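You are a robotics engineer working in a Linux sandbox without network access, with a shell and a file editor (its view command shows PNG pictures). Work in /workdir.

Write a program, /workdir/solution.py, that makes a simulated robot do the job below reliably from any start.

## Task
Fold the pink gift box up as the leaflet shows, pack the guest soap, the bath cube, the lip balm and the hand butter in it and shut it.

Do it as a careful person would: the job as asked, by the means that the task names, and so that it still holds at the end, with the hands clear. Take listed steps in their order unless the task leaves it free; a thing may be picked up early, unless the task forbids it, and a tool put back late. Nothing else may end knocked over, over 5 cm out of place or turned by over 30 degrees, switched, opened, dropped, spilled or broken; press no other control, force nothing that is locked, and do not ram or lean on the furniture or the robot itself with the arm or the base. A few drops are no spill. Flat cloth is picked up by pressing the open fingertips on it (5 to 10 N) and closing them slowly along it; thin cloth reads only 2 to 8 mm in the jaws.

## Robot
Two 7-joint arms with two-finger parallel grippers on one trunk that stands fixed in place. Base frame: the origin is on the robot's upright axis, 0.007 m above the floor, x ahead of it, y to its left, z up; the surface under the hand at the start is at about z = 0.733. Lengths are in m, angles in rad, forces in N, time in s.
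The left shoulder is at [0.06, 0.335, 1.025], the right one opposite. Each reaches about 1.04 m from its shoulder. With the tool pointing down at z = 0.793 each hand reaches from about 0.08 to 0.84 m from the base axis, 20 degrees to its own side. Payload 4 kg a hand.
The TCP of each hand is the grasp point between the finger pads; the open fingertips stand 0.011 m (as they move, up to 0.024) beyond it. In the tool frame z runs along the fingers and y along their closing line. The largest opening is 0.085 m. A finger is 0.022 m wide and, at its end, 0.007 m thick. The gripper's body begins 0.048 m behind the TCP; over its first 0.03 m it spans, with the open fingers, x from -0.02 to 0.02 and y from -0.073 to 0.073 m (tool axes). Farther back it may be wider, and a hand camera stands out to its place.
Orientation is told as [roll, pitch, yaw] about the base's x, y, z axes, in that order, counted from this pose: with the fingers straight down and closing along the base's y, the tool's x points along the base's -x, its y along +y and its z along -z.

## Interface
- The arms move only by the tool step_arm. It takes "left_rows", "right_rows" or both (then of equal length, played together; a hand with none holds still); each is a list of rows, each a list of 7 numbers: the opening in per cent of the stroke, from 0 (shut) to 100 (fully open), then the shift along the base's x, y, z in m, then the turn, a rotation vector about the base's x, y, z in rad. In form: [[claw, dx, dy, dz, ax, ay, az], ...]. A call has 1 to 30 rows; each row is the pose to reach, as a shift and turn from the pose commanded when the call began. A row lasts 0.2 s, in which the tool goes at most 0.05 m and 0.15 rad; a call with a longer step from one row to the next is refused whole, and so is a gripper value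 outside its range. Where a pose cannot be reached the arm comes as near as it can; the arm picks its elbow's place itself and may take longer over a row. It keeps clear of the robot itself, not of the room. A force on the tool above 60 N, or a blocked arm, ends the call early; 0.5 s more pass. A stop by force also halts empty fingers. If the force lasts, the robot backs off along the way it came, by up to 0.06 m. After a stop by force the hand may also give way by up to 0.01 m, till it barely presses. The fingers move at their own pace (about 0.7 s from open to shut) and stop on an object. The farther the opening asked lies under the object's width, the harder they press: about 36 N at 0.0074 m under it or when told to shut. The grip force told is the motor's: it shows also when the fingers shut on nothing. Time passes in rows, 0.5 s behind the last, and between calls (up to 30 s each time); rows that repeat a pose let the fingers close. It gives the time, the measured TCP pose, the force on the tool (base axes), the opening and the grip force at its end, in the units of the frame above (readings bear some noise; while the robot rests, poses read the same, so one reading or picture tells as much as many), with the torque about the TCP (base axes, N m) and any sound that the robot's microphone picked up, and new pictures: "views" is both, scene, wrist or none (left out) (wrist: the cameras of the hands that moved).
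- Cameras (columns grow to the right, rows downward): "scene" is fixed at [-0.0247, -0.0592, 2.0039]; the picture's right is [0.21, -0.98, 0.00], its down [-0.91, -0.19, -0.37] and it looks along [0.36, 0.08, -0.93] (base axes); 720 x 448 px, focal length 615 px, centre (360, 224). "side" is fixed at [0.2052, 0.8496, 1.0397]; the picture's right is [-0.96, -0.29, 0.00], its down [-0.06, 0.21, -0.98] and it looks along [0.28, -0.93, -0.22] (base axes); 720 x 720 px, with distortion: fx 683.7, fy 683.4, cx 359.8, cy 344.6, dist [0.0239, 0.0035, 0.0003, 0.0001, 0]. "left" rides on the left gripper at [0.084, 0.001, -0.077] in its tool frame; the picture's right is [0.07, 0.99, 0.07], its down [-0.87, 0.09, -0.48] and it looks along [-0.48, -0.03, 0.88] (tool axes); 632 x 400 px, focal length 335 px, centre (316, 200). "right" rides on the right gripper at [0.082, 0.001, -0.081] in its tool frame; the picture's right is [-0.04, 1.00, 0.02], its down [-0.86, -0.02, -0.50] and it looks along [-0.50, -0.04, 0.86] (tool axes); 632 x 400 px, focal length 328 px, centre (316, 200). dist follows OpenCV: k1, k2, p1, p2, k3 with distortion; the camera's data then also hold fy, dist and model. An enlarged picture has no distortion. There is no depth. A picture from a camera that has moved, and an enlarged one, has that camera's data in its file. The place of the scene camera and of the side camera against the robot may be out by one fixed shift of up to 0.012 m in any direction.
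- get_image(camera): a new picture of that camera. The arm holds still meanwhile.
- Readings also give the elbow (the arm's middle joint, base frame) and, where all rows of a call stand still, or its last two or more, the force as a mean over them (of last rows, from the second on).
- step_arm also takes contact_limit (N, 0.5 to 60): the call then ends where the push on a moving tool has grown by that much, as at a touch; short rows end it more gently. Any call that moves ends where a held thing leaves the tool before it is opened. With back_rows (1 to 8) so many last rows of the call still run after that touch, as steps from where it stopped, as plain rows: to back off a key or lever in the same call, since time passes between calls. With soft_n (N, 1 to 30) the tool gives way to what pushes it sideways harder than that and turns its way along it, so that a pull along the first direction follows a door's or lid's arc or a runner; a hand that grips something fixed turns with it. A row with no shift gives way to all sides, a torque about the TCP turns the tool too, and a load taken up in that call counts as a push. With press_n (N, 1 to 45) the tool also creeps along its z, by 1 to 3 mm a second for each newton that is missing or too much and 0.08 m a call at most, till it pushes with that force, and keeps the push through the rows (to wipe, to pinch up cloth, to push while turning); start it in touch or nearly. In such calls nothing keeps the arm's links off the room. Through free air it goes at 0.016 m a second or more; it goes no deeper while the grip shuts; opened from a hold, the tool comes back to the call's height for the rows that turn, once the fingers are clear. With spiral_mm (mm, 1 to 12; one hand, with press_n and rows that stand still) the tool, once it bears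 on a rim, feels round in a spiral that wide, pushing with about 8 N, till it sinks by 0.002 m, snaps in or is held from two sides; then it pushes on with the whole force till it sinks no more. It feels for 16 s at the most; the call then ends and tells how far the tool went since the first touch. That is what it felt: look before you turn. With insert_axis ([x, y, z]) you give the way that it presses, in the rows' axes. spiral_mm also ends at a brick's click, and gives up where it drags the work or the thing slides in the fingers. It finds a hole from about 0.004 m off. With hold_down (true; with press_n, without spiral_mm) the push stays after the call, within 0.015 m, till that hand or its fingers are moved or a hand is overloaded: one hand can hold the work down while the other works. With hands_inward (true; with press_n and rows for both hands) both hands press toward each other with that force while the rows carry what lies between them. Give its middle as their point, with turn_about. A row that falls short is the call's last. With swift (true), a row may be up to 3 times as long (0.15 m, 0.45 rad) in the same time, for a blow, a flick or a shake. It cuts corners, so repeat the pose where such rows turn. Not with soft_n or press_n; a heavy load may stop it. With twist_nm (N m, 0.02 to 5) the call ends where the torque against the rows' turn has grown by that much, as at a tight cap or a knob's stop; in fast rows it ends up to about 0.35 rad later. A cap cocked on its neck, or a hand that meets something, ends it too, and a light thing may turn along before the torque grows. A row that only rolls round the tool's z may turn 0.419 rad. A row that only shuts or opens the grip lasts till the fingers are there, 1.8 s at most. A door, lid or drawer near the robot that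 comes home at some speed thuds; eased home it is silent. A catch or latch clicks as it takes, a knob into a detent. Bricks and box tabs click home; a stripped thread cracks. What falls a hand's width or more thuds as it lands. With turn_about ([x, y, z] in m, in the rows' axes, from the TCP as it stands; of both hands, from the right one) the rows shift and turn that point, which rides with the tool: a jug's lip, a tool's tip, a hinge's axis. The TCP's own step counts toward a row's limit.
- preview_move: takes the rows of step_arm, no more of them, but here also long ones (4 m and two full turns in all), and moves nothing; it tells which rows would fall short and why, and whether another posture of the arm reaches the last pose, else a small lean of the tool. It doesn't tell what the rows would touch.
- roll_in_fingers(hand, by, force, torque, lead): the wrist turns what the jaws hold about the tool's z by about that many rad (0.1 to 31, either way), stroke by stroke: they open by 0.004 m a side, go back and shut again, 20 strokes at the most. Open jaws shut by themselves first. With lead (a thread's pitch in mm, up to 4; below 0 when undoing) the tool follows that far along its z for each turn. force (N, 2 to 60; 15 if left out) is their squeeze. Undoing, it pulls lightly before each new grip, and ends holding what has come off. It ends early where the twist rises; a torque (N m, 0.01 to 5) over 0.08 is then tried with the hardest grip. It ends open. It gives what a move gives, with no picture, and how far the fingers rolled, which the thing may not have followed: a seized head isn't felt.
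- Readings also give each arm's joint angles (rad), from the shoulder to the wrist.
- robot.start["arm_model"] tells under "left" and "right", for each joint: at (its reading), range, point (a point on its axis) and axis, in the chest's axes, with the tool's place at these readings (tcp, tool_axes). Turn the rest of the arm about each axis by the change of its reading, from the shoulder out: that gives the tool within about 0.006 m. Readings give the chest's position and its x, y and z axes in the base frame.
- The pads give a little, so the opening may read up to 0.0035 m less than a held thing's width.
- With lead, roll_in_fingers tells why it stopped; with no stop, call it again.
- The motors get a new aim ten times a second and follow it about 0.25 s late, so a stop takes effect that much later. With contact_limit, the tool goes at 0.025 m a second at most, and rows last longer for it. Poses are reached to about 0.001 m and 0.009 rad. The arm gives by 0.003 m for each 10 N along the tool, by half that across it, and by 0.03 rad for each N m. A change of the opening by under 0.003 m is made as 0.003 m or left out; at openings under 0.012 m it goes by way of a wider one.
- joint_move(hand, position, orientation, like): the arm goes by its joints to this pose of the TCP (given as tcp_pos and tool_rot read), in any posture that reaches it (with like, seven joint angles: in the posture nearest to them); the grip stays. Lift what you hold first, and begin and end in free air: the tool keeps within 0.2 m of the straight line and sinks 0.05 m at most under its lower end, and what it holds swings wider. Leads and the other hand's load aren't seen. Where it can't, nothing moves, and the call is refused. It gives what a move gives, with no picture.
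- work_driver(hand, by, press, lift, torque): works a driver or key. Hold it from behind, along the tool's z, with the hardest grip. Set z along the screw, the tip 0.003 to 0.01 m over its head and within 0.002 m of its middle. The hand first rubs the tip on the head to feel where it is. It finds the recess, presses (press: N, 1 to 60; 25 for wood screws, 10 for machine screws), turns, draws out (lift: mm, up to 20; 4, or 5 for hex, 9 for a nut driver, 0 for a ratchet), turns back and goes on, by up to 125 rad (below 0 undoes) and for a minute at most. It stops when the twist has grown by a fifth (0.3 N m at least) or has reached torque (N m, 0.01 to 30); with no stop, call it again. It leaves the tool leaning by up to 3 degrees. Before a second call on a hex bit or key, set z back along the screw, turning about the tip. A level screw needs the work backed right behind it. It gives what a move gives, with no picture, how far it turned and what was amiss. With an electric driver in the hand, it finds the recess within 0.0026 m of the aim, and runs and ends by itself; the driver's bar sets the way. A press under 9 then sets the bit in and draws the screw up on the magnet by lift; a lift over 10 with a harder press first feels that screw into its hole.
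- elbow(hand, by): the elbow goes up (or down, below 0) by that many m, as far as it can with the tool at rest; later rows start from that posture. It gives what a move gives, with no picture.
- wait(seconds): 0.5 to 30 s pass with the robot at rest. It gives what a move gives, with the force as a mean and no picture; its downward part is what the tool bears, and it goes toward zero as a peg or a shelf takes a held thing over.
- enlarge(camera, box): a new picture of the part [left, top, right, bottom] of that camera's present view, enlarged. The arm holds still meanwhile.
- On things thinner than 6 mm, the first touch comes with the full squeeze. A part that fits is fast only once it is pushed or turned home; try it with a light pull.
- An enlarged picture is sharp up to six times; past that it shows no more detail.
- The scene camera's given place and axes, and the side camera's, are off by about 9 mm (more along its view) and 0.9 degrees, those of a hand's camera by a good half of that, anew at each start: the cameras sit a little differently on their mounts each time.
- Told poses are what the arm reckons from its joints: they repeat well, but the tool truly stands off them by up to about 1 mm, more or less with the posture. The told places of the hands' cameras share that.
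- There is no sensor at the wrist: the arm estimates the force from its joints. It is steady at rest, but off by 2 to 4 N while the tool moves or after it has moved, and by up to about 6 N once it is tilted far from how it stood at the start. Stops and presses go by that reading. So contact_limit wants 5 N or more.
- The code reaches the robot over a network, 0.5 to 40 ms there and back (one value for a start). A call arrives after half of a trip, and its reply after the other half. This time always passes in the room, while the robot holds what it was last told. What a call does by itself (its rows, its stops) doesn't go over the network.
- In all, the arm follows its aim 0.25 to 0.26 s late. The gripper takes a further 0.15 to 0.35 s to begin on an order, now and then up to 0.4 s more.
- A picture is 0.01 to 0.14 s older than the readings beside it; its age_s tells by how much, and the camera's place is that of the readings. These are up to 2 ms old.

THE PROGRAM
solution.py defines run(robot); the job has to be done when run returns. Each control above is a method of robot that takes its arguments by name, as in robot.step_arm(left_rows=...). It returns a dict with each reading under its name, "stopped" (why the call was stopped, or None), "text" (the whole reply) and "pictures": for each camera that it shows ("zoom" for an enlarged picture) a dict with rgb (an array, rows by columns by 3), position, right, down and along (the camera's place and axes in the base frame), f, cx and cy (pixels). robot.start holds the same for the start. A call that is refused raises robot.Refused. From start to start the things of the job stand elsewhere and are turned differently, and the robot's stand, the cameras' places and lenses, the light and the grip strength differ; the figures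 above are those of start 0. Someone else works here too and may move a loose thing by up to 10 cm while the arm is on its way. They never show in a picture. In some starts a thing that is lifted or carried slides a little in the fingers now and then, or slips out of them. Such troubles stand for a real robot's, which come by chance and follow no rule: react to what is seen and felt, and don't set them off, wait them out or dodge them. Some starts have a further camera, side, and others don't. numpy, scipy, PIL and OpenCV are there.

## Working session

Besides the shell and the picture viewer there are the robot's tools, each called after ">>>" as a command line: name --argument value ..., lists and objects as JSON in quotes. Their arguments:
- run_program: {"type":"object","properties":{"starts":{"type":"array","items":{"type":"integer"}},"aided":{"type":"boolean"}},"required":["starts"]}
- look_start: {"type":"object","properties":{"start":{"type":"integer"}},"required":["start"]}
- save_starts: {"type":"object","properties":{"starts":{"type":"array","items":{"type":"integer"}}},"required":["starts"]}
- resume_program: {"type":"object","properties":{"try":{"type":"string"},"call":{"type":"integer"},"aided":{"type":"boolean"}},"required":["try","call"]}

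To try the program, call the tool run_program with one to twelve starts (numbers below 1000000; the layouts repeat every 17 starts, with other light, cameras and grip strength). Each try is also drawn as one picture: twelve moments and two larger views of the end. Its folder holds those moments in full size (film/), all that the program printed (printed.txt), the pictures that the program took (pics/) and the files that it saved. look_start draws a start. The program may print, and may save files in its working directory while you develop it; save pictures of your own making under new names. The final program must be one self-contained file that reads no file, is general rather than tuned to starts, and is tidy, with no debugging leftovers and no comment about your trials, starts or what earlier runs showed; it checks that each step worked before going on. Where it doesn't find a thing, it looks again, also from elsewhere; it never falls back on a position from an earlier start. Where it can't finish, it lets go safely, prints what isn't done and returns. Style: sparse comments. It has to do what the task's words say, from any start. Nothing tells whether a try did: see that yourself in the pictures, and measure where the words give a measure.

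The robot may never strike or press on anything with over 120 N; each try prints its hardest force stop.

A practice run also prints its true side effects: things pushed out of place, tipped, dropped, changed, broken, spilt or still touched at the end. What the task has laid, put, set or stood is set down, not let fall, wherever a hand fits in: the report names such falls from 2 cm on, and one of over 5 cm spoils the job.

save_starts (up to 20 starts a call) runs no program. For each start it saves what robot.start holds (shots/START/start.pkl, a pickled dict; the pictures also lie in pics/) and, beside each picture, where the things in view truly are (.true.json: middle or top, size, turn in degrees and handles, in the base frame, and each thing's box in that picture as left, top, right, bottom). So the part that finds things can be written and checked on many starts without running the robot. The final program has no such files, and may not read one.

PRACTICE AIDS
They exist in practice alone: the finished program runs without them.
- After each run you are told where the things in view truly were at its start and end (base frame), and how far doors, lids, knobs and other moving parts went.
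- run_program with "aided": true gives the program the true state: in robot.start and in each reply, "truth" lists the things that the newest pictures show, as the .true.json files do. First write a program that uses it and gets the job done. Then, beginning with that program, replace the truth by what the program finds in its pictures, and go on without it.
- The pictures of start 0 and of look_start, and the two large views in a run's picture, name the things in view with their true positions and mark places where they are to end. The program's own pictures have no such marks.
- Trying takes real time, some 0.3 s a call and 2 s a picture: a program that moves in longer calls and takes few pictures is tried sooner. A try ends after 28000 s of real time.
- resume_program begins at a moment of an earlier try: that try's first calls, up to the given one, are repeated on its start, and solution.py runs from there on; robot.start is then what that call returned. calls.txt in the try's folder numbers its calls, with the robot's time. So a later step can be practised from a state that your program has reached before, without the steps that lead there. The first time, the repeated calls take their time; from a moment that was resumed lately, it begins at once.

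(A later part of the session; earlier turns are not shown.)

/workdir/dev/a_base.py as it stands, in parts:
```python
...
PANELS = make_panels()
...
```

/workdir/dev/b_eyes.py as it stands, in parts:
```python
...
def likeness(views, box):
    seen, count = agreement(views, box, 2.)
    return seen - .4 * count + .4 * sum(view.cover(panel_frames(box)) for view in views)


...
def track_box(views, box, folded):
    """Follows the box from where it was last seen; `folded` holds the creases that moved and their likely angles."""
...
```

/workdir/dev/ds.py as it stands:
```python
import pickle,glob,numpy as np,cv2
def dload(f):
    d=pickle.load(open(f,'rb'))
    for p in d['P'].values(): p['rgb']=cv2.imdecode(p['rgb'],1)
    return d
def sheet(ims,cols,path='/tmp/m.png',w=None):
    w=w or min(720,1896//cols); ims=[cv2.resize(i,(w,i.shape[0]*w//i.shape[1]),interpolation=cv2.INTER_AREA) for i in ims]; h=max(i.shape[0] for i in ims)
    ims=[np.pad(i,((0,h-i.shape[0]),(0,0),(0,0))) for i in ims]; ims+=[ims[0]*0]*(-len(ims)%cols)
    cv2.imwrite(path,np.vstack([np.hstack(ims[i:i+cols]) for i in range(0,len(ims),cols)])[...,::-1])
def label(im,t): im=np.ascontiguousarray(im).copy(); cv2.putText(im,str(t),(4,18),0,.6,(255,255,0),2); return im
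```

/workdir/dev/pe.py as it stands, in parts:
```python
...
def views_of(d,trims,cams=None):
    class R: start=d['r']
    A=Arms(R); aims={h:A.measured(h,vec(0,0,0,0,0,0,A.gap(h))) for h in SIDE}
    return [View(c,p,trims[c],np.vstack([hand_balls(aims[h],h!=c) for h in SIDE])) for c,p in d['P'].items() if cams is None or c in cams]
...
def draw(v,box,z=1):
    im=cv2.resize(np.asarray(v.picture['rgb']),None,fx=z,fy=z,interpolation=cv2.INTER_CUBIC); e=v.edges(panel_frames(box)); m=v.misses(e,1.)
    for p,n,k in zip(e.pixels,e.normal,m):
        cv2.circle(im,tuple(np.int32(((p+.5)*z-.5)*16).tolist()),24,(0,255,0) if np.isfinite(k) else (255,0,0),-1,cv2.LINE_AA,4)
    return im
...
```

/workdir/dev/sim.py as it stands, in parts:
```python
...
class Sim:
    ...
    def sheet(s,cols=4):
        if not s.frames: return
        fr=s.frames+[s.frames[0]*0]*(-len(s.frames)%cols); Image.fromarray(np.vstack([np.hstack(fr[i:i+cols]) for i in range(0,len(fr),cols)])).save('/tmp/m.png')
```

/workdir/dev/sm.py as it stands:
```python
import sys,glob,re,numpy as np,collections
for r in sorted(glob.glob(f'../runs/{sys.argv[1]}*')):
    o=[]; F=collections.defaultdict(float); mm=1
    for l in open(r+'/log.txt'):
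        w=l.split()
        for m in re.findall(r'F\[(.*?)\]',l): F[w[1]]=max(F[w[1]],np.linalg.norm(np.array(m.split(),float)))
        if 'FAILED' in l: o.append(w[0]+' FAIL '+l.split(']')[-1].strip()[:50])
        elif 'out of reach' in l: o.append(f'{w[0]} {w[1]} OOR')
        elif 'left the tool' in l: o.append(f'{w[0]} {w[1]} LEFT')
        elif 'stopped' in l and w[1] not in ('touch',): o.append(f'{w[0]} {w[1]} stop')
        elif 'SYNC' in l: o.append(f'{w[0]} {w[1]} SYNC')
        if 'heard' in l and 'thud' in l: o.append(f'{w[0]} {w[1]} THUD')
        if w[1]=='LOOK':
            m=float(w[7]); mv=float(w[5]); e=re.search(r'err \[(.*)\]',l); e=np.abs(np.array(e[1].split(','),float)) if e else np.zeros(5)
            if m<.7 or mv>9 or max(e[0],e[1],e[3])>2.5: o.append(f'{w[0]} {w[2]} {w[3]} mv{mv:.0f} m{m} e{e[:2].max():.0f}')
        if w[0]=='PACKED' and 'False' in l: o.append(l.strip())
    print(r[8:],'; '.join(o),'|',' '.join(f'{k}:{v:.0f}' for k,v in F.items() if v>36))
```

>>> run_program --starts '[102,109,107,116,200,201,202,203]' --aided true

```text
start 102: the program ran to its end; ended at 699 s after 467 calls; force stops 0; side effects: none; picture: runs/046_start102/film.png
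truly, at the start (base frame, m): pink gift box middle [0.401, 0.168, 0.735], turned -143.0 degrees; guest soap middle [0.443, -0.129, 0.747], turned 4.0 degrees; pink gift box inside top [0.404, 0.165, 0.736], turned -143.0 degrees; bath cube middle [0.348, -0.189, 0.749], turned -96.0 degrees; lip balm middle [0.353, -0.122, 0.747], turned -90.0 degrees; hand butter middle [0.437, -0.191, 0.748], turned -90.0 degrees; pink gift box left back ear middle [0.539, 0.171, 0.735], turned to 0.0 degrees (shut 90.0, open 0.0); pink gift box left outer wall middle [0.497, 0.241, 0.735], turned to -0.0 degrees (shut 90.0, open 0.0); pink gift box left wall top middle [0.522, 0.261, 0.735], turned to 0.0 degrees (shut 90.0, open 0.0); pink gift box back wall middle [0.452, 0.102, 0.735], turned to -0.0 degrees (shut 90.0, open 0.0); pink gift box left lid wing middle [0.582, 0.098, 0.735], turned to 0.0 degrees (shut 90.0, open 0.0); pink gift box left inner wall middle [0.548, 0.28, 0.735], turned to 0.0 degrees (shut 90.0, open 0.0); pink gift box lid middle [0.502, 0.037, 0.735], turned to -0.0 degrees (shut 90.0, open 0.0); pink gift box left front ear middle [0.44, 0.3, 0.735], turned to -0.0 degrees (shut 90.0, open 0.0); leaflet middle [0.766, 0.119, 0.866], turned -100.0 degrees; pink gift box front wall middle [0.351, 0.233, 0.735], turned to 0.0 degrees (shut 90.0, open 0.0)
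truly, at the end (base frame, m): pink gift box middle [0.447, 0.11, 0.735], turned -88.0 degrees; guest soap middle [0.471, 0.077, 0.746], turned 90.0 degrees; pink gift box inside top [0.451, 0.11, 0.736], turned -88.0 degrees; bath cube middle [0.427, 0.073, 0.748], turned 1.0 degrees; lip balm middle [0.427, 0.146, 0.746], turned -15.0 degrees; hand butter middle [0.47, 0.146, 0.747], turned -11.0 degrees; pink gift box left wall top middle [0.445, 0.198, 0.793], turned to 81.8 degrees (shut 90.0, open 0.0); pink gift box right wall top middle [0.45, 0.022, 0.793], turned to 91.6 degrees (shut 90.0, open 0.0); pink gift box right outer wall middle [0.45, 0.019, 0.764], turned to 89.5 degrees (shut 90.0, open 0.0); pink gift box left outer wall middle [0.445, 0.201, 0.764], turned to 89.6 degrees (shut 90.0, open 0.0); pink gift box right lid wing middle [0.45, 0.031, 0.769], turned to 90.9 degrees (shut 90.0, open 0.0); pink gift box left inner wall middle [0.445, 0.194, 0.765], turned to 97.5 degrees (shut 90.0, open 0.0); pink gift box left lid wing middle [0.446, 0.187, 0.77], turned to 97.1 degrees (shut 90.0, open 0.0); pink gift box right inner wall middle [0.45, 0.026, 0.764], turned to 87.7 degrees (shut 90.0, open 0.0); pink gift box left front ear middle [0.414, 0.197, 0.763], turned to 89.5 degrees (shut 90.0, open 0.0); pink gift box right front ear middle [0.419, 0.021, 0.763], turned to 89.5 degrees (shut 90.0, open 0.0)
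truly, parts that move: pink gift box left back ear turns from 90 (shut) to 0 (open) degrees: 0 at the start, -31.2 to 155.4 on the way, 90 at the end; pink gift box left outer wall turns from 90 (shut) to 0 (open) degrees: -0 at the start, -0.1 to 90.4 on the way, 89.6 at the end; pink gift box left wall top turns from 90 (shut) to 0 (open) degrees: 0 at the start, 0 to 98.1 on the way, 81.8 at the end; pink gift box back wall turns from 90 (shut) to 0 (open) degrees: -0 at the start, -0 to 150 on the way, 91 at the end; pink gift box left lid wing turns from 90 (shut) to 0 (open) degrees: 0 at the start, 0 to 164.8 on the way, 97.1 at the end; pink gift box left inner wall turns from 90 (shut) to 0 (open) degrees: 0 at the start, 0 to 110.3 on the way, 97.5 at the end; pink gift box lid turns from 90 (shut) to 0 (open) degrees: -0 at the start, -1.6 to 91.5 on the way, 91.4 at the end; pink gift box left front ear turns from 90 (shut) to 0 (open) degrees: -0 at the start, -24.9 to 158 on the way, 89.5 at the end
The box is folded, packed and shut.

start 109: the program ran to its end; ended at 724 s after 477 calls; force stops 0; side effects: none; picture: runs/046_start109/film.png
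truly, at the start (base frame, m): pink gift box middle [0.441, 0.19, 0.735], turned -94.0 degrees; guest soap middle [0.48, -0.123, 0.747], turned 8.0 degrees; pink gift box inside top [0.445, 0.189, 0.736], turned -94.0 degrees; bath cube middle [0.388, -0.188, 0.748], turned -92.0 degrees; lip balm middle [0.388, -0.123, 0.747], turned -86.0 degrees; hand butter middle [0.479, -0.184, 0.749], turned -86.0 degrees; pink gift box back wall middle [0.524, 0.184, 0.735], turned to -0.0 degrees (shut 90.0, open 0.0); pink gift box left back ear middle [0.529, 0.295, 0.735], turned to 0.0 degrees (shut 90.0, open 0.0); pink gift box lid middle [0.605, 0.179, 0.735], turned to -0.0 degrees (shut 90.0, open 0.0); pink gift box left outer wall middle [0.448, 0.309, 0.735], turned to -0.0 degrees (shut 90.0, open 0.0); pink gift box left lid wing middle [0.612, 0.28, 0.735], turned to 0.0 degrees (shut 90.0, open 0.0); pink gift box right back ear middle [0.515, 0.074, 0.735], turned to 0.0 degrees (shut 90.0, open 0.0); pink gift box left wall top middle [0.45, 0.342, 0.735], turned to 0.0 degrees (shut 90.0, open 0.0); pink gift box front wall middle [0.358, 0.195, 0.735], turned to 0.0 degrees (shut 90.0, open 0.0); pink gift box right outer wall middle [0.433, 0.07, 0.735], turned to -0.0 degrees (shut 90.0, open 0.0); pink gift box right lid wing middle [0.599, 0.079, 0.735], turned to 0.0 degrees (shut 90.0, open 0.0)
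truly, at the end (base frame, m): pink gift box middle [0.444, 0.113, 0.735], turned -89.0 degrees; guest soap middle [0.466, 0.077, 0.746], turned 91.0 degrees; pink gift box inside top [0.448, 0.113, 0.736], turned -89.0 degrees; bath cube middle [0.422, 0.074, 0.747], turned 0.0 degrees; lip balm middle [0.424, 0.148, 0.745], turned -5.0 degrees; hand butter middle [0.468, 0.151, 0.747], turned -5.0 degrees; pink gift box left wall top middle [0.443, 0.201, 0.793], turned to 93.1 degrees (shut 90.0, open 0.0); pink gift box right wall top middle [0.445, 0.026, 0.793], turned to 89.5 degrees (shut 90.0, open 0.0); pink gift box left outer wall middle [0.443, 0.204, 0.764], turned to 89.5 degrees (shut 90.0, open 0.0); pink gift box right outer wall middle [0.445, 0.022, 0.764], turned to 89.5 degrees (shut 90.0, open 0.0); pink gift box left lid wing middle [0.444, 0.191, 0.77], turned to 95.2 degrees (shut 90.0, open 0.0); pink gift box right lid wing middle [0.446, 0.035, 0.77], turned to 93.0 degrees (shut 90.0, open 0.0); pink gift box left front ear middle [0.413, 0.201, 0.763], turned to 89.5 degrees (shut 90.0, open 0.0); pink gift box left inner wall middle [0.444, 0.197, 0.764], turned to 86.2 degrees (shut 90.0, open 0.0); pink gift box right inner wall middle [0.445, 0.029, 0.764], turned to 89.8 degrees (shut 90.0, open 0.0); pink gift box right back ear middle [0.475, 0.026, 0.762], turned to 89.5 degrees (shut 90.0, open 0.0)
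truly, parts that move: pink gift box back wall turns from 90 (shut) to 0 (open) degrees: -0 at the start, -0 to 148.6 on the way, 91 at the end; pink gift box left back ear turns from 90 (shut) to 0 (open) degrees: 0 at the start, -27.8 to 156.4 on the way, 90.2 at the end; pink gift box lid turns from 90 (shut) to 0 (open) degrees: -0 at the start, -1.6 to 91.5 on the way, 91.4 at the end; pink gift box left outer wall turns from 90 (shut) to 0 (open) degrees: -0 at the start, -0.1 to 90.5 on the way, 89.5 at the end; pink gift box left lid wing turns from 90 (shut) to 0 (open) degrees: 0 at the start, 0 to 161.2 on the way, 95.2 at the end; pink gift box right back ear turns from 90 (shut) to 0 (open) degrees: 0 at the start, -27.8 to 156.4 on the way, 89.5 at the end; pink gift box left wall top turns from 90 (shut) to 0 (open) degrees: 0 at the start, 0 to 98.8 on the way, 93.1 at the end; pink gift box front wall turns from 90 (shut) to 0 (open) degrees: 0 at the start, 0 to 146.5 on the way, 89.4 at the end
675.9 FAILED ['shut', 'attempt', 'close_lid'] the lid does not stay shut
The box is folded, packed and shut.

start 107: the program ran to its end; ended at 723 s after 489 calls; force stops 0; side effects: none; picture: runs/046_start107/film.png
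truly, at the start (base frame, m): pink gift box middle [0.489, 0.091, 0.741], turned -42.0 degrees; guest soap middle [0.477, -0.267, 0.753], turned 9.0 degrees; pink gift box inside top [0.492, 0.094, 0.742], turned -42.0 degrees; bath cube middle [0.376, -0.353, 0.754], turned -150.0 degrees; lip balm middle [0.379, -0.269, 0.753], turned -85.0 degrees; hand butter middle [0.492, -0.328, 0.755], turned 161.0 degrees; pink gift box front wall middle [0.434, 0.03, 0.741], turned to 0.0 degrees (shut 90.0, open 0.0); gift tray middle [0.428, -0.3, 0.745], turned -85.0 degrees; pink gift box left front ear middle [0.352, 0.104, 0.741], turned to -0.0 degrees (shut 90.0, open 0.0); pink gift box left outer wall middle [0.4, 0.171, 0.741], turned to -0.0 degrees (shut 90.0, open 0.0); pink gift box right front ear middle [0.518, -0.044, 0.741], turned to -0.0 degrees (shut 90.0, open 0.0); pink gift box left wall top middle [0.375, 0.193, 0.741], turned to 0.0 degrees (shut 90.0, open 0.0); pink gift box left inner wall middle [0.352, 0.214, 0.741], turned to 0.0 degrees (shut 90.0, open 0.0); pink gift box right outer wall middle [0.579, 0.011, 0.741], turned to -0.0 degrees (shut 90.0, open 0.0); pink gift box back wall middle [0.545, 0.153, 0.741], turned to -0.0 degrees (shut 90.0, open 0.0); pink gift box left back ear middle [0.461, 0.226, 0.741], turned to 0.0 degrees (shut 90.0, open 0.0)
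truly, at the end (base frame, m): pink gift box middle [0.447, 0.107, 0.741], turned -89.0 degrees; guest soap middle [0.473, 0.076, 0.752], turned 90.0 degrees; pink gift box inside top [0.451, 0.107, 0.742], turned -89.0 degrees; bath cube middle [0.428, 0.071, 0.753], turned -89.0 degrees; lip balm middle [0.43, 0.145, 0.752], turned 0.0 degrees; hand butter middle [0.472, 0.145, 0.754], turned -113.0 degrees; pink gift box right wall top middle [0.448, 0.02, 0.799], turned to 89.7 degrees (shut 90.0, open 0.0); pink gift box left wall top middle [0.446, 0.195, 0.799], turned to 92.7 degrees (shut 90.0, open 0.0); pink gift box right outer wall middle [0.448, 0.016, 0.77], turned to 89.5 degrees (shut 90.0, open 0.0); pink gift box left outer wall middle [0.445, 0.198, 0.77], turned to 89.5 degrees (shut 90.0, open 0.0); pink gift box right lid wing middle [0.449, 0.029, 0.775], turned to 92.3 degrees (shut 90.0, open 0.0); pink gift box right inner wall middle [0.448, 0.023, 0.77], turned to 89.6 degrees (shut 90.0, open 0.0); pink gift box right front ear middle [0.418, 0.019, 0.769], turned to 89.5 degrees (shut 90.0, open 0.0); pink gift box left lid wing middle [0.447, 0.184, 0.776], turned to 98.3 degrees (shut 90.0, open 0.0); pink gift box left inner wall middle [0.446, 0.191, 0.77], turned to 86.6 degrees (shut 90.0, open 0.0); pink gift box left front ear middle [0.415, 0.194, 0.769], turned to 89.5 degrees (shut 90.0, open 0.0)
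truly, parts that move: pink gift box front wall turns from 90 (shut) to 0 (open) degrees: 0 at the start, 0 to 147.5 on the way, 89.4 at the end; pink gift box left front ear turns from 90 (shut) to 0 (open) degrees: -0 at the start, -30.3 to 158.2 on the way, 89.5 at the end; pink gift box left outer wall turns from 90 (shut) to 0 (open) degrees: -0 at the start, -0.1 to 90.4 on the way, 89.5 at the end; pink gift box right front ear turns from 90 (shut) to 0 (open) degrees: -0 at the start, -30.3 to 158.8 on the way, 89.5 at the end; pink gift box left wall top turns from 90 (shut) to 0 (open) degrees: 0 at the start, 0 to 98.1 on the way, 92.7 at the end; pink gift box left inner wall turns from 90 (shut) to 0 (open) degrees: 0 at the start, 0 to 108.2 on the way, 86.6 at the end; pink gift box right outer wall turns from 90 (shut) to 0 (open) degrees: -0 at the start, -0 to 90.4 on the way, 89.5 at the end; pink gift box back wall turns from 90 (shut) to 0 (open) degrees: -0 at the start, -0 to 155.7 on the way, 91.1 at the end
The box is folded, packed and shut.

start 116: the program ran to its end; ended at 682 s after 461 calls; force stops 0; side effects: none; picture: runs/046_start116/film.png
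truly, at the start (base frame, m): pink gift box middle [0.316, 0.218, 0.748], turned -101.0 degrees; guest soap middle [0.425, -0.152, 0.76], turned -16.0 degrees; pink gift box inside top [0.32, 0.217, 0.75], turned -101.0 degrees; bath cube middle [0.307, -0.173, 0.761], turned -116.0 degrees; lip balm middle [0.334, -0.113, 0.76], turned -110.0 degrees; hand butter middle [0.399, -0.209, 0.761], turned -110.0 degrees; gift tray middle [0.367, -0.16, 0.753], turned -110.0 degrees; pink gift box lid middle [0.477, 0.186, 0.748], turned to -0.0 degrees (shut 90.0, open 0.0); pink gift box right lid wing middle [0.458, 0.087, 0.748], turned to 0.0 degrees (shut 90.0, open 0.0); pink gift box back wall middle [0.398, 0.202, 0.748], turned to -0.0 degrees (shut 90.0, open 0.0); pink gift box right back ear middle [0.375, 0.093, 0.748], turned to 0.0 degrees (shut 90.0, open 0.0); pink gift box tuck flap middle [0.554, 0.171, 0.748], turned to -0.0 degrees (shut 90.0, open 0.0); pink gift box right outer wall middle [0.293, 0.1, 0.748], turned to -0.0 degrees (shut 90.0, open 0.0); pink gift box left lid wing middle [0.497, 0.285, 0.748], turned to 0.0 degrees (shut 90.0, open 0.0); pink gift box left back ear middle [0.418, 0.311, 0.748], turned to 0.0 degrees (shut 90.0, open 0.0); pink gift box right wall top middle [0.286, 0.069, 0.748], turned to 0.0 degrees (shut 90.0, open 0.0)
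truly, at the end (base frame, m): pink gift box middle [0.451, 0.107, 0.748], turned -89.0 degrees; guest soap middle [0.474, 0.074, 0.759], turned 90.0 degrees; pink gift box inside top [0.455, 0.108, 0.75], turned -89.0 degrees; bath cube middle [0.431, 0.071, 0.76], turned 0.0 degrees; lip balm middle [0.43, 0.145, 0.759], turned -31.0 degrees; hand butter middle [0.473, 0.145, 0.76], turned -32.0 degrees; pink gift box right wall top middle [0.453, 0.02, 0.806], turned to 93.6 degrees (shut 90.0, open 0.0); pink gift box left wall top middle [0.449, 0.195, 0.806], turned to 92.8 degrees (shut 90.0, open 0.0); pink gift box right outer wall middle [0.453, 0.016, 0.778], turned to 89.5 degrees (shut 90.0, open 0.0); pink gift box left outer wall middle [0.449, 0.198, 0.778], turned to 89.5 degrees (shut 90.0, open 0.0); pink gift box right lid wing middle [0.453, 0.03, 0.783], turned to 94.5 degrees (shut 90.0, open 0.0); pink gift box left lid wing middle [0.45, 0.187, 0.783], turned to 90.8 degrees (shut 90.0, open 0.0); pink gift box right front ear middle [0.422, 0.019, 0.776], turned to 89.5 degrees (shut 90.0, open 0.0); pink gift box right inner wall middle [0.452, 0.024, 0.777], turned to 85.7 degrees (shut 90.0, open 0.0); pink gift box left front ear middle [0.419, 0.195, 0.776], turned to 89.5 degrees (shut 90.0, open 0.0); pink gift box left inner wall middle [0.449, 0.191, 0.777], turned to 86.5 degrees (shut 90.0, open 0.0)
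truly, parts that move: pink gift box lid turns from 90 (shut) to 0 (open) degrees: -0 at the start, -5.5 to 91.3 on the way, 91.3 at the end; pink gift box right lid wing turns from 90 (shut) to 0 (open) degrees: 0 at the start, -18.4 to 163.9 on the way, 94.5 at the end; pink gift box back wall turns from 90 (shut) to 0 (open) degrees: -0 at the start, -0 to 154.5 on the way, 91.1 at the end; pink gift box right back ear turns from 90 (shut) to 0 (open) degrees: 0 at the start, -51.2 to 159.4 on the way, 89.5 at the end; pink gift box tuck flap turns from 90 (shut) to 0 (open) degrees: -0 at the start, -0 to 119.6 on the way, 88.2 at the end; pink gift box right outer wall turns from 90 (shut) to 0 (open) degrees: -0 at the start, -0 to 90.5 on the way, 89.5 at the end; pink gift box left lid wing turns from 90 (shut) to 0 (open) degrees: 0 at the start, 0 to 160.1 on the way, 90.8 at the end; pink gift box left back ear turns from 90 (shut) to 0 (open) degrees: 0 at the start, -51.2 to 156.5 on the way, 89.5 at the end
The box is folded, packed and shut.

start 200: the program ran to its end; ended at 672 s after 446 calls; force stops 0; side effects: none; picture: runs/046_start200/film.png
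truly, at the start (base frame, m): pink gift box middle [0.422, 0.133, 0.746], turned -91.0 degrees; guest soap middle [0.498, -0.161, 0.758], turned 14.0 degrees; pink gift box inside top [0.426, 0.133, 0.748], turned -91.0 degrees; bath cube middle [0.424, -0.238, 0.759], turned 98.0 degrees; lip balm middle [0.403, -0.172, 0.757], turned -80.0 degrees; hand butter middle [0.504, -0.222, 0.759], turned -80.0 degrees; pink gift box back wall middle [0.505, 0.131, 0.746], turned to -0.0 degrees (shut 90.0, open 0.0); pink gift box left back ear middle [0.506, 0.242, 0.746], turned to 0.0 degrees (shut 90.0, open 0.0); pink gift box left lid wing middle [0.589, 0.23, 0.746], turned to 0.0 degrees (shut 90.0, open 0.0); pink gift box lid middle [0.586, 0.129, 0.746], turned to -0.0 degrees (shut 90.0, open 0.0); pink gift box left outer wall middle [0.424, 0.253, 0.746], turned to -0.0 degrees (shut 90.0, open 0.0); pink gift box left wall top middle [0.425, 0.285, 0.746], turned to 0.0 degrees (shut 90.0, open 0.0); pink gift box left inner wall middle [0.426, 0.317, 0.746], turned to 0.0 degrees (shut 90.0, open 0.0); pink gift box tuck flap middle [0.664, 0.127, 0.746], turned to -0.0 degrees (shut 90.0, open 0.0); pink gift box right back ear middle [0.501, 0.02, 0.746], turned to 0.0 degrees (shut 90.0, open 0.0); pink gift box right lid wing middle [0.584, 0.028, 0.746], turned to 0.0 degrees (shut 90.0, open 0.0)
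truly, at the end (base frame, m): pink gift box middle [0.447, 0.111, 0.746], turned -89.0 degrees; guest soap middle [0.468, 0.077, 0.757], turned 91.0 degrees; pink gift box inside top [0.451, 0.111, 0.748], turned -89.0 degrees; bath cube middle [0.425, 0.074, 0.758], turned -180.0 degrees; lip balm middle [0.426, 0.148, 0.756], turned -5.0 degrees; hand butter middle [0.47, 0.147, 0.758], turned -4.0 degrees; pink gift box left wall top middle [0.445, 0.199, 0.804], turned to 92.8 degrees (shut 90.0, open 0.0); pink gift box right wall top middle [0.449, 0.023, 0.804], turned to 89.4 degrees (shut 90.0, open 0.0); pink gift box left outer wall middle [0.445, 0.202, 0.776], turned to 89.5 degrees (shut 90.0, open 0.0); pink gift box right outer wall middle [0.449, 0.02, 0.776], turned to 89.5 degrees (shut 90.0, open 0.0); pink gift box left lid wing middle [0.446, 0.188, 0.781], turned to 97.7 degrees (shut 90.0, open 0.0); pink gift box left front ear middle [0.414, 0.198, 0.774], turned to 89.5 degrees (shut 90.0, open 0.0); pink gift box left inner wall middle [0.445, 0.195, 0.775], turned to 86.4 degrees (shut 90.0, open 0.0); pink gift box right lid wing middle [0.45, 0.033, 0.781], turned to 93.4 degrees (shut 90.0, open 0.0); pink gift box right inner wall middle [0.449, 0.027, 0.776], turned to 89.8 degrees (shut 90.0, open 0.0); pink gift box right front ear middle [0.418, 0.023, 0.774], turned to 89.5 degrees (shut 90.0, open 0.0)
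truly, parts that move: pink gift box back wall turns from 90 (shut) to 0 (open) degrees: -0 at the start, -0 to 149.2 on the way, 91 at the end; pink gift box left back ear turns from 90 (shut) to 0 (open) degrees: 0 at the start, -29.2 to 154.7 on the way, 90.1 at the end; pink gift box left lid wing turns from 90 (shut) to 0 (open) degrees: 0 at the start, 0 to 165.3 on the way, 97.7 at the end; pink gift box lid turns from 90 (shut) to 0 (open) degrees: -0 at the start, -1.6 to 91.5 on the way, 91.4 at the end; pink gift box left outer wall turns from 90 (shut) to 0 (open) degrees: -0 at the start, -0.1 to 90.5 on the way, 89.5 at the end; pink gift box left wall top turns from 90 (shut) to 0 (open) degrees: 0 at the start, 0 to 98.1 on the way, 92.8 at the end; pink gift box left inner wall turns from 90 (shut) to 0 (open) degrees: 0 at the start, 0 to 100.1 on the way, 86.4 at the end; pink gift box tuck flap turns from 90 (shut) to 0 (open) degrees: -0 at the start, -0 to 120.1 on the way, 88.1 at the end
The box is folded, packed and shut.

start 201: the program ran to its end; ended at 676 s after 459 calls; force stops 0; side effects: none; picture: runs/046_start201/film.png
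truly, at the start (base frame, m): pink gift box middle [0.316, 0.218, 0.748], turned -101.0 degrees; guest soap middle [0.425, -0.152, 0.76], turned -16.0 degrees; pink gift box inside top [0.32, 0.217, 0.75], turned -101.0 degrees; bath cube middle [0.307, -0.173, 0.761], turned -116.0 degrees; lip balm middle [0.334, -0.113, 0.76], turned -110.0 degrees; hand butter middle [0.399, -0.209, 0.761], turned -110.0 degrees; pink gift box left lid wing middle [0.497, 0.285, 0.748], turned to 0.0 degrees (shut 90.0, open 0.0); pink gift box lid middle [0.477, 0.186, 0.748], turned to -0.0 degrees (shut 90.0, open 0.0); pink gift box tuck flap middle [0.554, 0.171, 0.748], turned to -0.0 degrees (shut 90.0, open 0.0); pink gift box left back ear middle [0.418, 0.311, 0.748], turned to 0.0 degrees (shut 90.0, open 0.0); pink gift box back wall middle [0.398, 0.202, 0.748], turned to -0.0 degrees (shut 90.0, open 0.0); pink gift box right lid wing middle [0.458, 0.087, 0.748], turned to 0.0 degrees (shut 90.0, open 0.0); pink gift box left outer wall middle [0.339, 0.336, 0.748], turned to -0.0 degrees (shut 90.0, open 0.0); pink gift box right back ear middle [0.375, 0.093, 0.748], turned to 0.0 degrees (shut 90.0, open 0.0); pink gift box left wall top middle [0.346, 0.368, 0.748], turned to 0.0 degrees (shut 90.0, open 0.0); pink gift box left inner wall middle [0.352, 0.399, 0.748], turned to 0.0 degrees (shut 90.0, open 0.0)
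truly, at the end (base frame, m): pink gift box middle [0.45, 0.111, 0.748], turned -89.0 degrees; guest soap middle [0.473, 0.078, 0.759], turned 90.0 degrees; pink gift box inside top [0.454, 0.111, 0.75], turned -89.0 degrees; bath cube middle [0.43, 0.075, 0.76], turned -1.0 degrees; lip balm middle [0.43, 0.148, 0.759], turned -33.0 degrees; hand butter middle [0.472, 0.148, 0.76], turned -32.0 degrees; pink gift box left lid wing middle [0.504, 0.213, 0.859], turned to 0.1 degrees (shut 90.0, open 0.0); pink gift box right lid wing middle [0.51, 0.012, 0.859], turned to -8.2 degrees (shut 90.0, open 0.0); pink gift box right wall top middle [0.451, 0.023, 0.806], turned to 88.1 degrees (shut 90.0, open 0.0); pink gift box left wall top middle [0.448, 0.199, 0.806], turned to 92.7 degrees (shut 90.0, open 0.0); pink gift box right outer wall middle [0.451, 0.02, 0.778], turned to 89.5 degrees (shut 90.0, open 0.0); pink gift box left outer wall middle [0.448, 0.202, 0.778], turned to 89.5 degrees (shut 90.0, open 0.0); pink gift box right inner wall middle [0.451, 0.027, 0.778], turned to 91.2 degrees (shut 90.0, open 0.0); pink gift box right front ear middle [0.421, 0.023, 0.776], turned to 89.5 degrees (shut 90.0, open 0.0); pink gift box left inner wall middle [0.448, 0.195, 0.777], turned to 86.6 degrees (shut 90.0, open 0.0); pink gift box left front ear middle [0.418, 0.198, 0.776], turned to 89.5 degrees (shut 90.0, open 0.0)
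truly, parts that move: pink gift box left lid wing turns from 90 (shut) to 0 (open) degrees: 0 at the start, 0 to 0.1 on the way, 0.1 at the end; pink gift box lid turns from 90 (shut) to 0 (open) degrees: -0 at the start, -7.7 to 7.8 on the way, -0.7 at the end; pink gift box tuck flap turns from 90 (shut) to 0 (open) degrees: -0 at the start, -0 to 124 on the way, 73.8 at the end; pink gift box left back ear turns from 90 (shut) to 0 (open) degrees: 0 at the start, -38.5 to 155.5 on the way, 89.5 at the end; pink gift box back wall turns from 90 (shut) to 0 (open) degrees: -0 at the start, -0 to 151.2 on the way, 89.3 at the end; pink gift box right lid wing turns from 90 (shut) to 0 (open) degrees: 0 at the start, -19.8 to 0.1 on the way, -8.2 at the end; pink gift box left outer wall turns from 90 (shut) to 0 (open) degrees: -0 at the start, -0.1 to 90.4 on the way, 89.5 at the end; pink gift box right back ear turns from 90 (shut) to 0 (open) degrees: 0 at the start, -38.5 to 154.5 on the way, 89.5 at the end
565.7 FAILED ['shut', 'attempt', 'fold_tuck_flap'] the tuck flap does not stay folded
617.0 FAILED ['shut', 'attempt', 'fold_tuck_flap'] the tuck flap does not stay folded
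667.2 FAILED ['shut', 'attempt', 'fold_tuck_flap'] the tuck flap does not stay folded
Not done: shutting the box (the tuck flap does not stay folded).

start 202: the program ran to its end; ended at 794 s after 537 calls; force stops 0; side effects: none; picture: runs/046_start202/film.png
truly, at the start (base frame, m): pink gift box middle [0.441, 0.157, 0.751], turned -76.0 degrees; guest soap middle [0.461, -0.172, 0.764], turned 10.0 degrees; pink gift box inside top [0.445, 0.158, 0.752], turned -76.0 degrees; bath cube middle [0.446, -0.248, 0.764], turned -78.0 degrees; lip balm middle [0.373, -0.176, 0.763], turned -84.0 degrees; hand butter middle [0.359, -0.238, 0.764], turned 82.0 degrees; pink gift box right back ear middle [0.547, 0.069, 0.751], turned to 0.0 degrees (shut 90.0, open 0.0); pink gift box back wall middle [0.521, 0.177, 0.751], turned to -0.0 degrees (shut 90.0, open 0.0); pink gift box right lid wing middle [0.625, 0.099, 0.751], turned to 0.0 degrees (shut 90.0, open 0.0); pink gift box right outer wall middle [0.47, 0.041, 0.751], turned to -0.0 degrees (shut 90.0, open 0.0); pink gift box lid middle [0.6, 0.197, 0.751], turned to -0.0 degrees (shut 90.0, open 0.0); pink gift box right wall top middle [0.477, 0.009, 0.751], turned to 0.0 degrees (shut 90.0, open 0.0); pink gift box right inner wall middle [0.485, -0.021, 0.751], turned to 0.0 degrees (shut 90.0, open 0.0); gift tray middle [0.418, -0.204, 0.756], turned -84.0 degrees; pink gift box right front ear middle [0.388, 0.03, 0.751], turned to -0.0 degrees (shut 90.0, open 0.0); pink gift box front wall middle [0.36, 0.137, 0.751], turned to 0.0 degrees (shut 90.0, open 0.0)
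truly, at the end (base frame, m): pink gift box middle [0.455, 0.111, 0.751], turned -89.0 degrees; guest soap middle [0.478, 0.079, 0.762], turned 90.0 degrees; pink gift box inside top [0.459, 0.111, 0.752], turned -89.0 degrees; bath cube middle [0.433, 0.076, 0.763], turned -1.0 degrees; lip balm middle [0.434, 0.147, 0.762], turned -6.0 degrees; hand butter middle [0.477, 0.152, 0.763], turned 162.0 degrees; pink gift box right wall top middle [0.456, 0.023, 0.809], turned to 90.5 degrees (shut 90.0, open 0.0); pink gift box left wall top middle [0.454, 0.198, 0.809], turned to 89.4 degrees (shut 90.0, open 0.0); pink gift box right outer wall middle [0.456, 0.02, 0.78], turned to 89.5 degrees (shut 90.0, open 0.0); pink gift box left outer wall middle [0.454, 0.202, 0.78], turned to 89.5 degrees (shut 90.0, open 0.0); pink gift box right lid wing middle [0.457, 0.033, 0.786], turned to 93.5 degrees (shut 90.0, open 0.0); pink gift box right front ear middle [0.426, 0.023, 0.779], turned to 89.5 degrees (shut 90.0, open 0.0); pink gift box right inner wall middle [0.456, 0.027, 0.78], turned to 88.8 degrees (shut 90.0, open 0.0); pink gift box left lid wing middle [0.455, 0.188, 0.786], turned to 94.8 degrees (shut 90.0, open 0.0); pink gift box left front ear middle [0.423, 0.198, 0.779], turned to 89.5 degrees (shut 90.0, open 0.0); pink gift box left inner wall middle [0.454, 0.195, 0.78], turned to 89.9 degrees (shut 90.0, open 0.0)
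truly, parts that move: pink gift box right back ear turns from 90 (shut) to 0 (open) degrees: 0 at the start, -27.8 to 155 on the way, 89.5 at the end; pink gift box back wall turns from 90 (shut) to 0 (open) degrees: -0 at the start, -0 to 148.9 on the way, 91.1 at the end; pink gift box right lid wing turns from 90 (shut) to 0 (open) degrees: 0 at the start, -14.8 to 161.3 on the way, 93.5 at the end; pink gift box right outer wall turns from 90 (shut) to 0 (open) degrees: -0 at the start, -0 to 90.4 on the way, 89.5 at the end; pink gift box lid turns from 90 (shut) to 0 (open) degrees: -0 at the start, -5.6 to 91.4 on the way, 91.3 at the end; pink gift box right wall top turns from 90 (shut) to 0 (open) degrees: 0 at the start, 0 to 98.2 on the way, 90.5 at the end; pink gift box right inner wall turns from 90 (shut) to 0 (open) degrees: 0 at the start, 0 to 108.4 on the way, 88.8 at the end; pink gift box right front ear turns from 90 (shut) to 0 (open) degrees: -0 at the start, -27.4 to 160.2 on the way, 89.5 at the end
583.3 FAILED ['shut', 'attempt', 'fold_tuck_flap'] the tuck flap does not stay folded
631.3 FAILED ['shut', 'attempt', 'fold_tuck_flap'] the tuck flap does not stay folded
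The box is folded, packed and shut.

start 203: the program ran to its end; ended at 699 s after 474 calls; force stops 0; side effects: none; picture: runs/046_start203/film.png
truly, at the start (base frame, m): pink gift box middle [0.409, 0.134, 0.74], turned -137.0 degrees; guest soap middle [0.45, -0.234, 0.752], turned -4.0 degrees; pink gift box inside top [0.411, 0.131, 0.741], turned -137.0 degrees; bath cube middle [0.337, -0.277, 0.754], turned -104.0 degrees; lip balm middle [0.351, -0.215, 0.752], turned -98.0 degrees; hand butter middle [0.437, -0.292, 0.754], turned -98.0 degrees; pink gift box right back ear middle [0.383, -0.001, 0.74], turned to 0.0 degrees (shut 90.0, open 0.0); pink gift box right outer wall middle [0.321, 0.052, 0.74], turned to -0.0 degrees (shut 90.0, open 0.0); pink gift box right wall top middle [0.297, 0.03, 0.74], turned to 0.0 degrees (shut 90.0, open 0.0); pink gift box back wall middle [0.465, 0.073, 0.74], turned to -0.0 degrees (shut 90.0, open 0.0); pink gift box right inner wall middle [0.274, 0.009, 0.74], turned to 0.0 degrees (shut 90.0, open 0.0); pink gift box right lid wing middle [0.448, -0.055, 0.74], turned to 0.0 degrees (shut 90.0, open 0.0); pink gift box right front ear middle [0.272, 0.118, 0.74], turned to -0.0 degrees (shut 90.0, open 0.0); pink gift box lid middle [0.521, 0.014, 0.74], turned to -0.0 degrees (shut 90.0, open 0.0); pink gift box front wall middle [0.352, 0.195, 0.74], turned to 0.0 degrees (shut 90.0, open 0.0); gift tray middle [0.394, -0.253, 0.745], turned -98.0 degrees
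truly, at the end (base frame, m): pink gift box middle [0.442, 0.106, 0.74], turned -91.0 degrees; guest soap middle [0.466, 0.073, 0.751], turned 88.0 degrees; pink gift box inside top [0.446, 0.106, 0.741], turned -91.0 degrees; bath cube middle [0.422, 0.071, 0.753], turned -2.0 degrees; lip balm middle [0.424, 0.143, 0.751], turned 11.0 degrees; hand butter middle [0.468, 0.142, 0.752], turned -17.0 degrees; pink gift box right wall top middle [0.441, 0.019, 0.798], turned to 92.7 degrees (shut 90.0, open 0.0); pink gift box left wall top middle [0.444, 0.194, 0.798], turned to 93.2 degrees (shut 90.0, open 0.0); pink gift box right outer wall middle [0.441, 0.015, 0.769], turned to 89.5 degrees (shut 90.0, open 0.0); pink gift box left outer wall middle [0.444, 0.198, 0.769], turned to 89.5 degrees (shut 90.0, open 0.0); pink gift box right lid wing middle [0.442, 0.028, 0.775], turned to 93.7 degrees (shut 90.0, open 0.0); pink gift box right inner wall middle [0.441, 0.023, 0.769], turned to 86.6 degrees (shut 90.0, open 0.0); pink gift box left lid wing middle [0.444, 0.184, 0.775], turned to 95.9 degrees (shut 90.0, open 0.0); pink gift box right front ear middle [0.411, 0.019, 0.768], turned to 89.5 degrees (shut 90.0, open 0.0); pink gift box left front ear middle [0.413, 0.195, 0.768], turned to 89.5 degrees (shut 90.0, open 0.0); pink gift box right back ear middle [0.471, 0.018, 0.767], turned to 89.5 degrees (shut 90.0, open 0.0)
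truly, parts that move: pink gift box right back ear turns from 90 (shut) to 0 (open) degrees: 0 at the start, -55.9 to 155.3 on the way, 89.5 at the end; pink gift box right outer wall turns from 90 (shut) to 0 (open) degrees: -0 at the start, -0 to 90.5 on the way, 89.5 at the end; pink gift box right wall top turns from 90 (shut) to 0 (open) degrees: 0 at the start, 0 to 97.2 on the way, 92.7 at the end; pink gift box back wall turns from 90 (shut) to 0 (open) degrees: -0 at the start, -0 to 156.2 on the way, 91.1 at the end; pink gift box right inner wall turns from 90 (shut) to 0 (open) degrees: 0 at the start, -0.1 to 100.5 on the way, 86.6 at the end; pink gift box right lid wing turns from 90 (shut) to 0 (open) degrees: 0 at the start, -14.9 to 162.5 on the way, 93.7 at the end; pink gift box right front ear turns from 90 (shut) to 0 (open) degrees: -0 at the start, -34.7 to 158.7 on the way, 89.5 at the end; pink gift box lid turns from 90 (shut) to 0 (open) degrees: -0 at the start, -9.2 to 91.4 on the way, 91.3 at the end
The box is folded, packed and shut.
```

```bash
cd /workdir/dev && python3 sm.py 046; grep -h "LOOK.*tuck_flap\|LOOK.*attempt" ../runs/046_start20[12]/log.txt | cut -c1-150; grep -h "LOOK.*tuck_flap" ../runs/04[346]*/log.txt | awk '{print $9}' | tr '\n' ' '; echo; awk '$1>640 && $1<682' ../runs/046_start109/log.txt | cut -c1-150; cat pe.py
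```

```text
046_start102  | 
046_start107  | 
046_start109 149.6 d14 back_wall mv12 m0.86 e2; 252.2 d21 fold_ears mv1 m0.86 e3; 276.8 d23 lift_side mv4 m0.78 e5; 287.1 d24 ease_side mv5 m0.86 e3; 347.7 d30 lift_side mv2 m0.82 e3; 597.4 d59 ront_wall mv2 m0.82 e3; 621.5 d61 t_wall_go mv4 m0.9 e3; 675.9 FAIL the lid does not stay shut | left_side:37
046_start116 78.9 d11 ck_crease mv3 m0.91 e3; 680.2 close_lid SYNC | left_side:38
046_start200 80.6 d11 ck_crease mv5 m0.9 e3; 154.8 d14 back_wall mv12 m0.92 e0; 281.2 d23 lift_side mv4 m0.8 e3; 385.1 fold SYNC | 
046_start201 60.6 d10 ck_crease mv3 m0.73 e3; 78.4 d11 ck_crease mv4 m0.76 e3; 282.5 d23 lift_side mv2 m0.75 e3; 565.7 FAIL the tuck flap does not stay folded; 617.0 FAIL the tuck flap does not stay folded; 667.2 FAIL the tuck flap does not stay folded | left_side:38
046_start202 159.4 d16 back_wall mv10 m0.79 e0; 507.7 grasp stop; 583.3 FAIL the tuck flap does not stay folded; 631.3 FAIL the tuck flap does not stay folded; 792.4 close_lid SYNC | 
046_start203 81.2 d11 ck_crease mv4 m0.83 e3; 390.6 fold SYNC; 476.0 grasp stop | left_side:40
565.7 LOOK d56 tuck_flap moved 1 match 0.82 tf~19 rlG~-3
575.2 LOOK d57 attempt moved 2 match 0.89 l~3 tf~18
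617.0 LOOK d61 tuck_flap moved 2 match 0.83 tf~18
626.1 LOOK d62 attempt moved 1 match 0.88 l~0 tf~24
667.2 LOOK d66 tuck_flap moved 1 match 0.85 tf~24
583.3 LOOK d56 tuck_flap moved 1 match 0.78 tf~23
591.2 LOOK d57 attempt moved 1 match 0.86 l~2 tf~18
631.3 LOOK d60 tuck_flap moved 1 match 0.79 tf~25
639.2 LOOK d61 attempt moved 1 match 0.90 l~-0 tf~28
678.2 LOOK d64 tuck_flap moved 1 match 0.81 tf~73
tf~65 tf~81 tf~69 tf~73 tf~75 tf~80 tf~68 tf~74 tf~75 tf~75 tf~74 tf~68 tf~81 tf~73 tf~82 tf~78 tf~71 tf~67 tf~19 tf~18 tf~24 tf~23 tf~25 tf~73 tf~81 
640.5 LOOK d63 lower_lid moved 0 match 0.89 l~22 err [-1.3, -2.0, 0.6, -0.2, 0.0]
648.2 ck_lid_in l=57 tf=110
652.2 ck_lid_in l=72
654.5 ck_lid_in l=79 tf=99
656.8 ck_lid_in Re[0 1 5]F[1 1 6] l=91 tf=88
675.9 LOOK d64 close_lid moved 2 match 0.90 l~78 err [-0.5, -1.7, 0.6, 0.1, 0.0]
675.9 FAILED ['shut', 'attempt', 'close_lid'] the lid does not stay shut
677.9 LOOK d65 attempt moved 0 match 0.91 l~77 tf~89 err [-0.6, -1.8, 0.6, 0.1, 0.0]
import sys,time,glob,numpy as np
np.set_printoptions(suppress=True,linewidth=200,legacy='1.25')
from ds import *
exec(open('a_base.py').read()+open('b_eyes.py').read())
def short(n): return ''.join('G' if w=='wing' else w[0] for w in n.split())
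def views_of(d,trims,cams=None):
    class R: start=d['r']
    A=Arms(R); aims={h:A.measured(h,vec(0,0,0,0,0,0,A.gap(h))) for h in SIDE}
    return [View(c,p,trims[c],np.vstack([hand_balls(aims[h],h!=c) for h in SIDE])) for c,p in d['P'].items() if cams is None or c in cams]
def truth(d):
    T=d['T']; b=T['pink gift box']; box={n:T[n]['now'] if n in T else 0. for n in PANELS}
    box.update(x=b['centre'][0]*1000,y=b['centre'][1]*1000,z=d['origin'][2]+.5,yaw=b['yaw'])
    if d['fn']=='break_back_crease':
        box['floor']=box['back wall']; box['back wall']=0; o=rot(z=b['yaw'])@vec(0,-54*(1-np.cos(np.radians(box['floor']))),0); box['x']+=o[0]; box['y']+=o[1]
    return box
def draw(v,box,z=1):
    im=cv2.resize(np.asarray(v.picture['rgb']),None,fx=z,fy=z,interpolation=cv2.INTER_CUBIC); e=v.edges(panel_frames(box)); m=v.misses(e,1.)
    for p,n,k in zip(e.pixels,e.normal,m):
        cv2.circle(im,tuple(np.int32(((p+.5)*z-.5)*16).tolist()),24,(0,255,0) if np.isfinite(k) else (255,0,0),-1,cv2.LINE_AA,4)
    return im
def calib(run,pr=True):
    trims={c:np.zeros(7) for c in ('left','right','scene')}
    ds=[dload(f'../runs/{run}/d%03d.pkl'%i) for i in range(3,8)]
    V=sum([views_of(d,trims) for d in ds],[]); t=truth(ds[0]); b=dict(t,x=t['x']+3,y=t['y']-2,yaw=t['yaw']+1)
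    t0=time.time(); b=fit_box(V,b,dict(x=20,y=20,z=.3,yaw=5),reaches=(20,12,8,5,3,2,2),trims=trims)
    if pr: print(run,{k:round(b[k]-t[k],2) for k in ('x','y','z','yaw')},[agreement([v],b) for v in V],round(time.time()-t0,1)); [print(c,t.round(2)) for c,t in trims.items()]
    return b,trims,V
if __name__=='__main__':
    for s in (11,17,6,9,20,5): b,trims,V=calib(f'039_start{s}')
    sheet([draw(v,b) for v in V],3)
```

```bash
cd /workdir/dev && cat > lk.py <<'E'
from pe import *
def tbox(d):
    T=d['T']; b=T['pink gift box']; box={**d['box'],**{n:T[n]['now'] for n in PANELS if n in T}}
    return box
def show(items,cols=4):
    ims=[]
    for r,n in items:
        d=dload(f'../runs/{r}/d{n:03d}.pkl'); V=views_of(d,d['trims']); b=track_box(V,d['box'],d['a']); t={**tbox(d),**{k:b[k] for k in ('x','y','yaw')}}
        print(r,n,{k:(round(b[k]),t[k]) for k in PANELS if k in d['a'] or abs(b[k]-t[k])>3},'like',round(likeness(V,b)),round(likeness(V,t)))
        ims+=[draw(v,b) for v in V]+[draw(v,t) for v in V]
    sheet(ims,cols)
if __name__=='__main__': show([(a.split(':')[0],int(a.split(':')[1])) for a in sys.argv[1:]])
E
python3 lk.py 046_start201:56 046_start202:56 046_start109:64
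```

```text
046_start201 56 {'tuck flap': (19, 63.7), 'left inner wall': (90, 86.5), 'right lid wing': (0, -8.3)} like 77 75
046_start202 56 {'tuck flap': (23, 66.4)} like 375 387
046_start109 64 {'lid': (78, 91.3), 'left inner wall': (90, 86.4)} like 292 279
```

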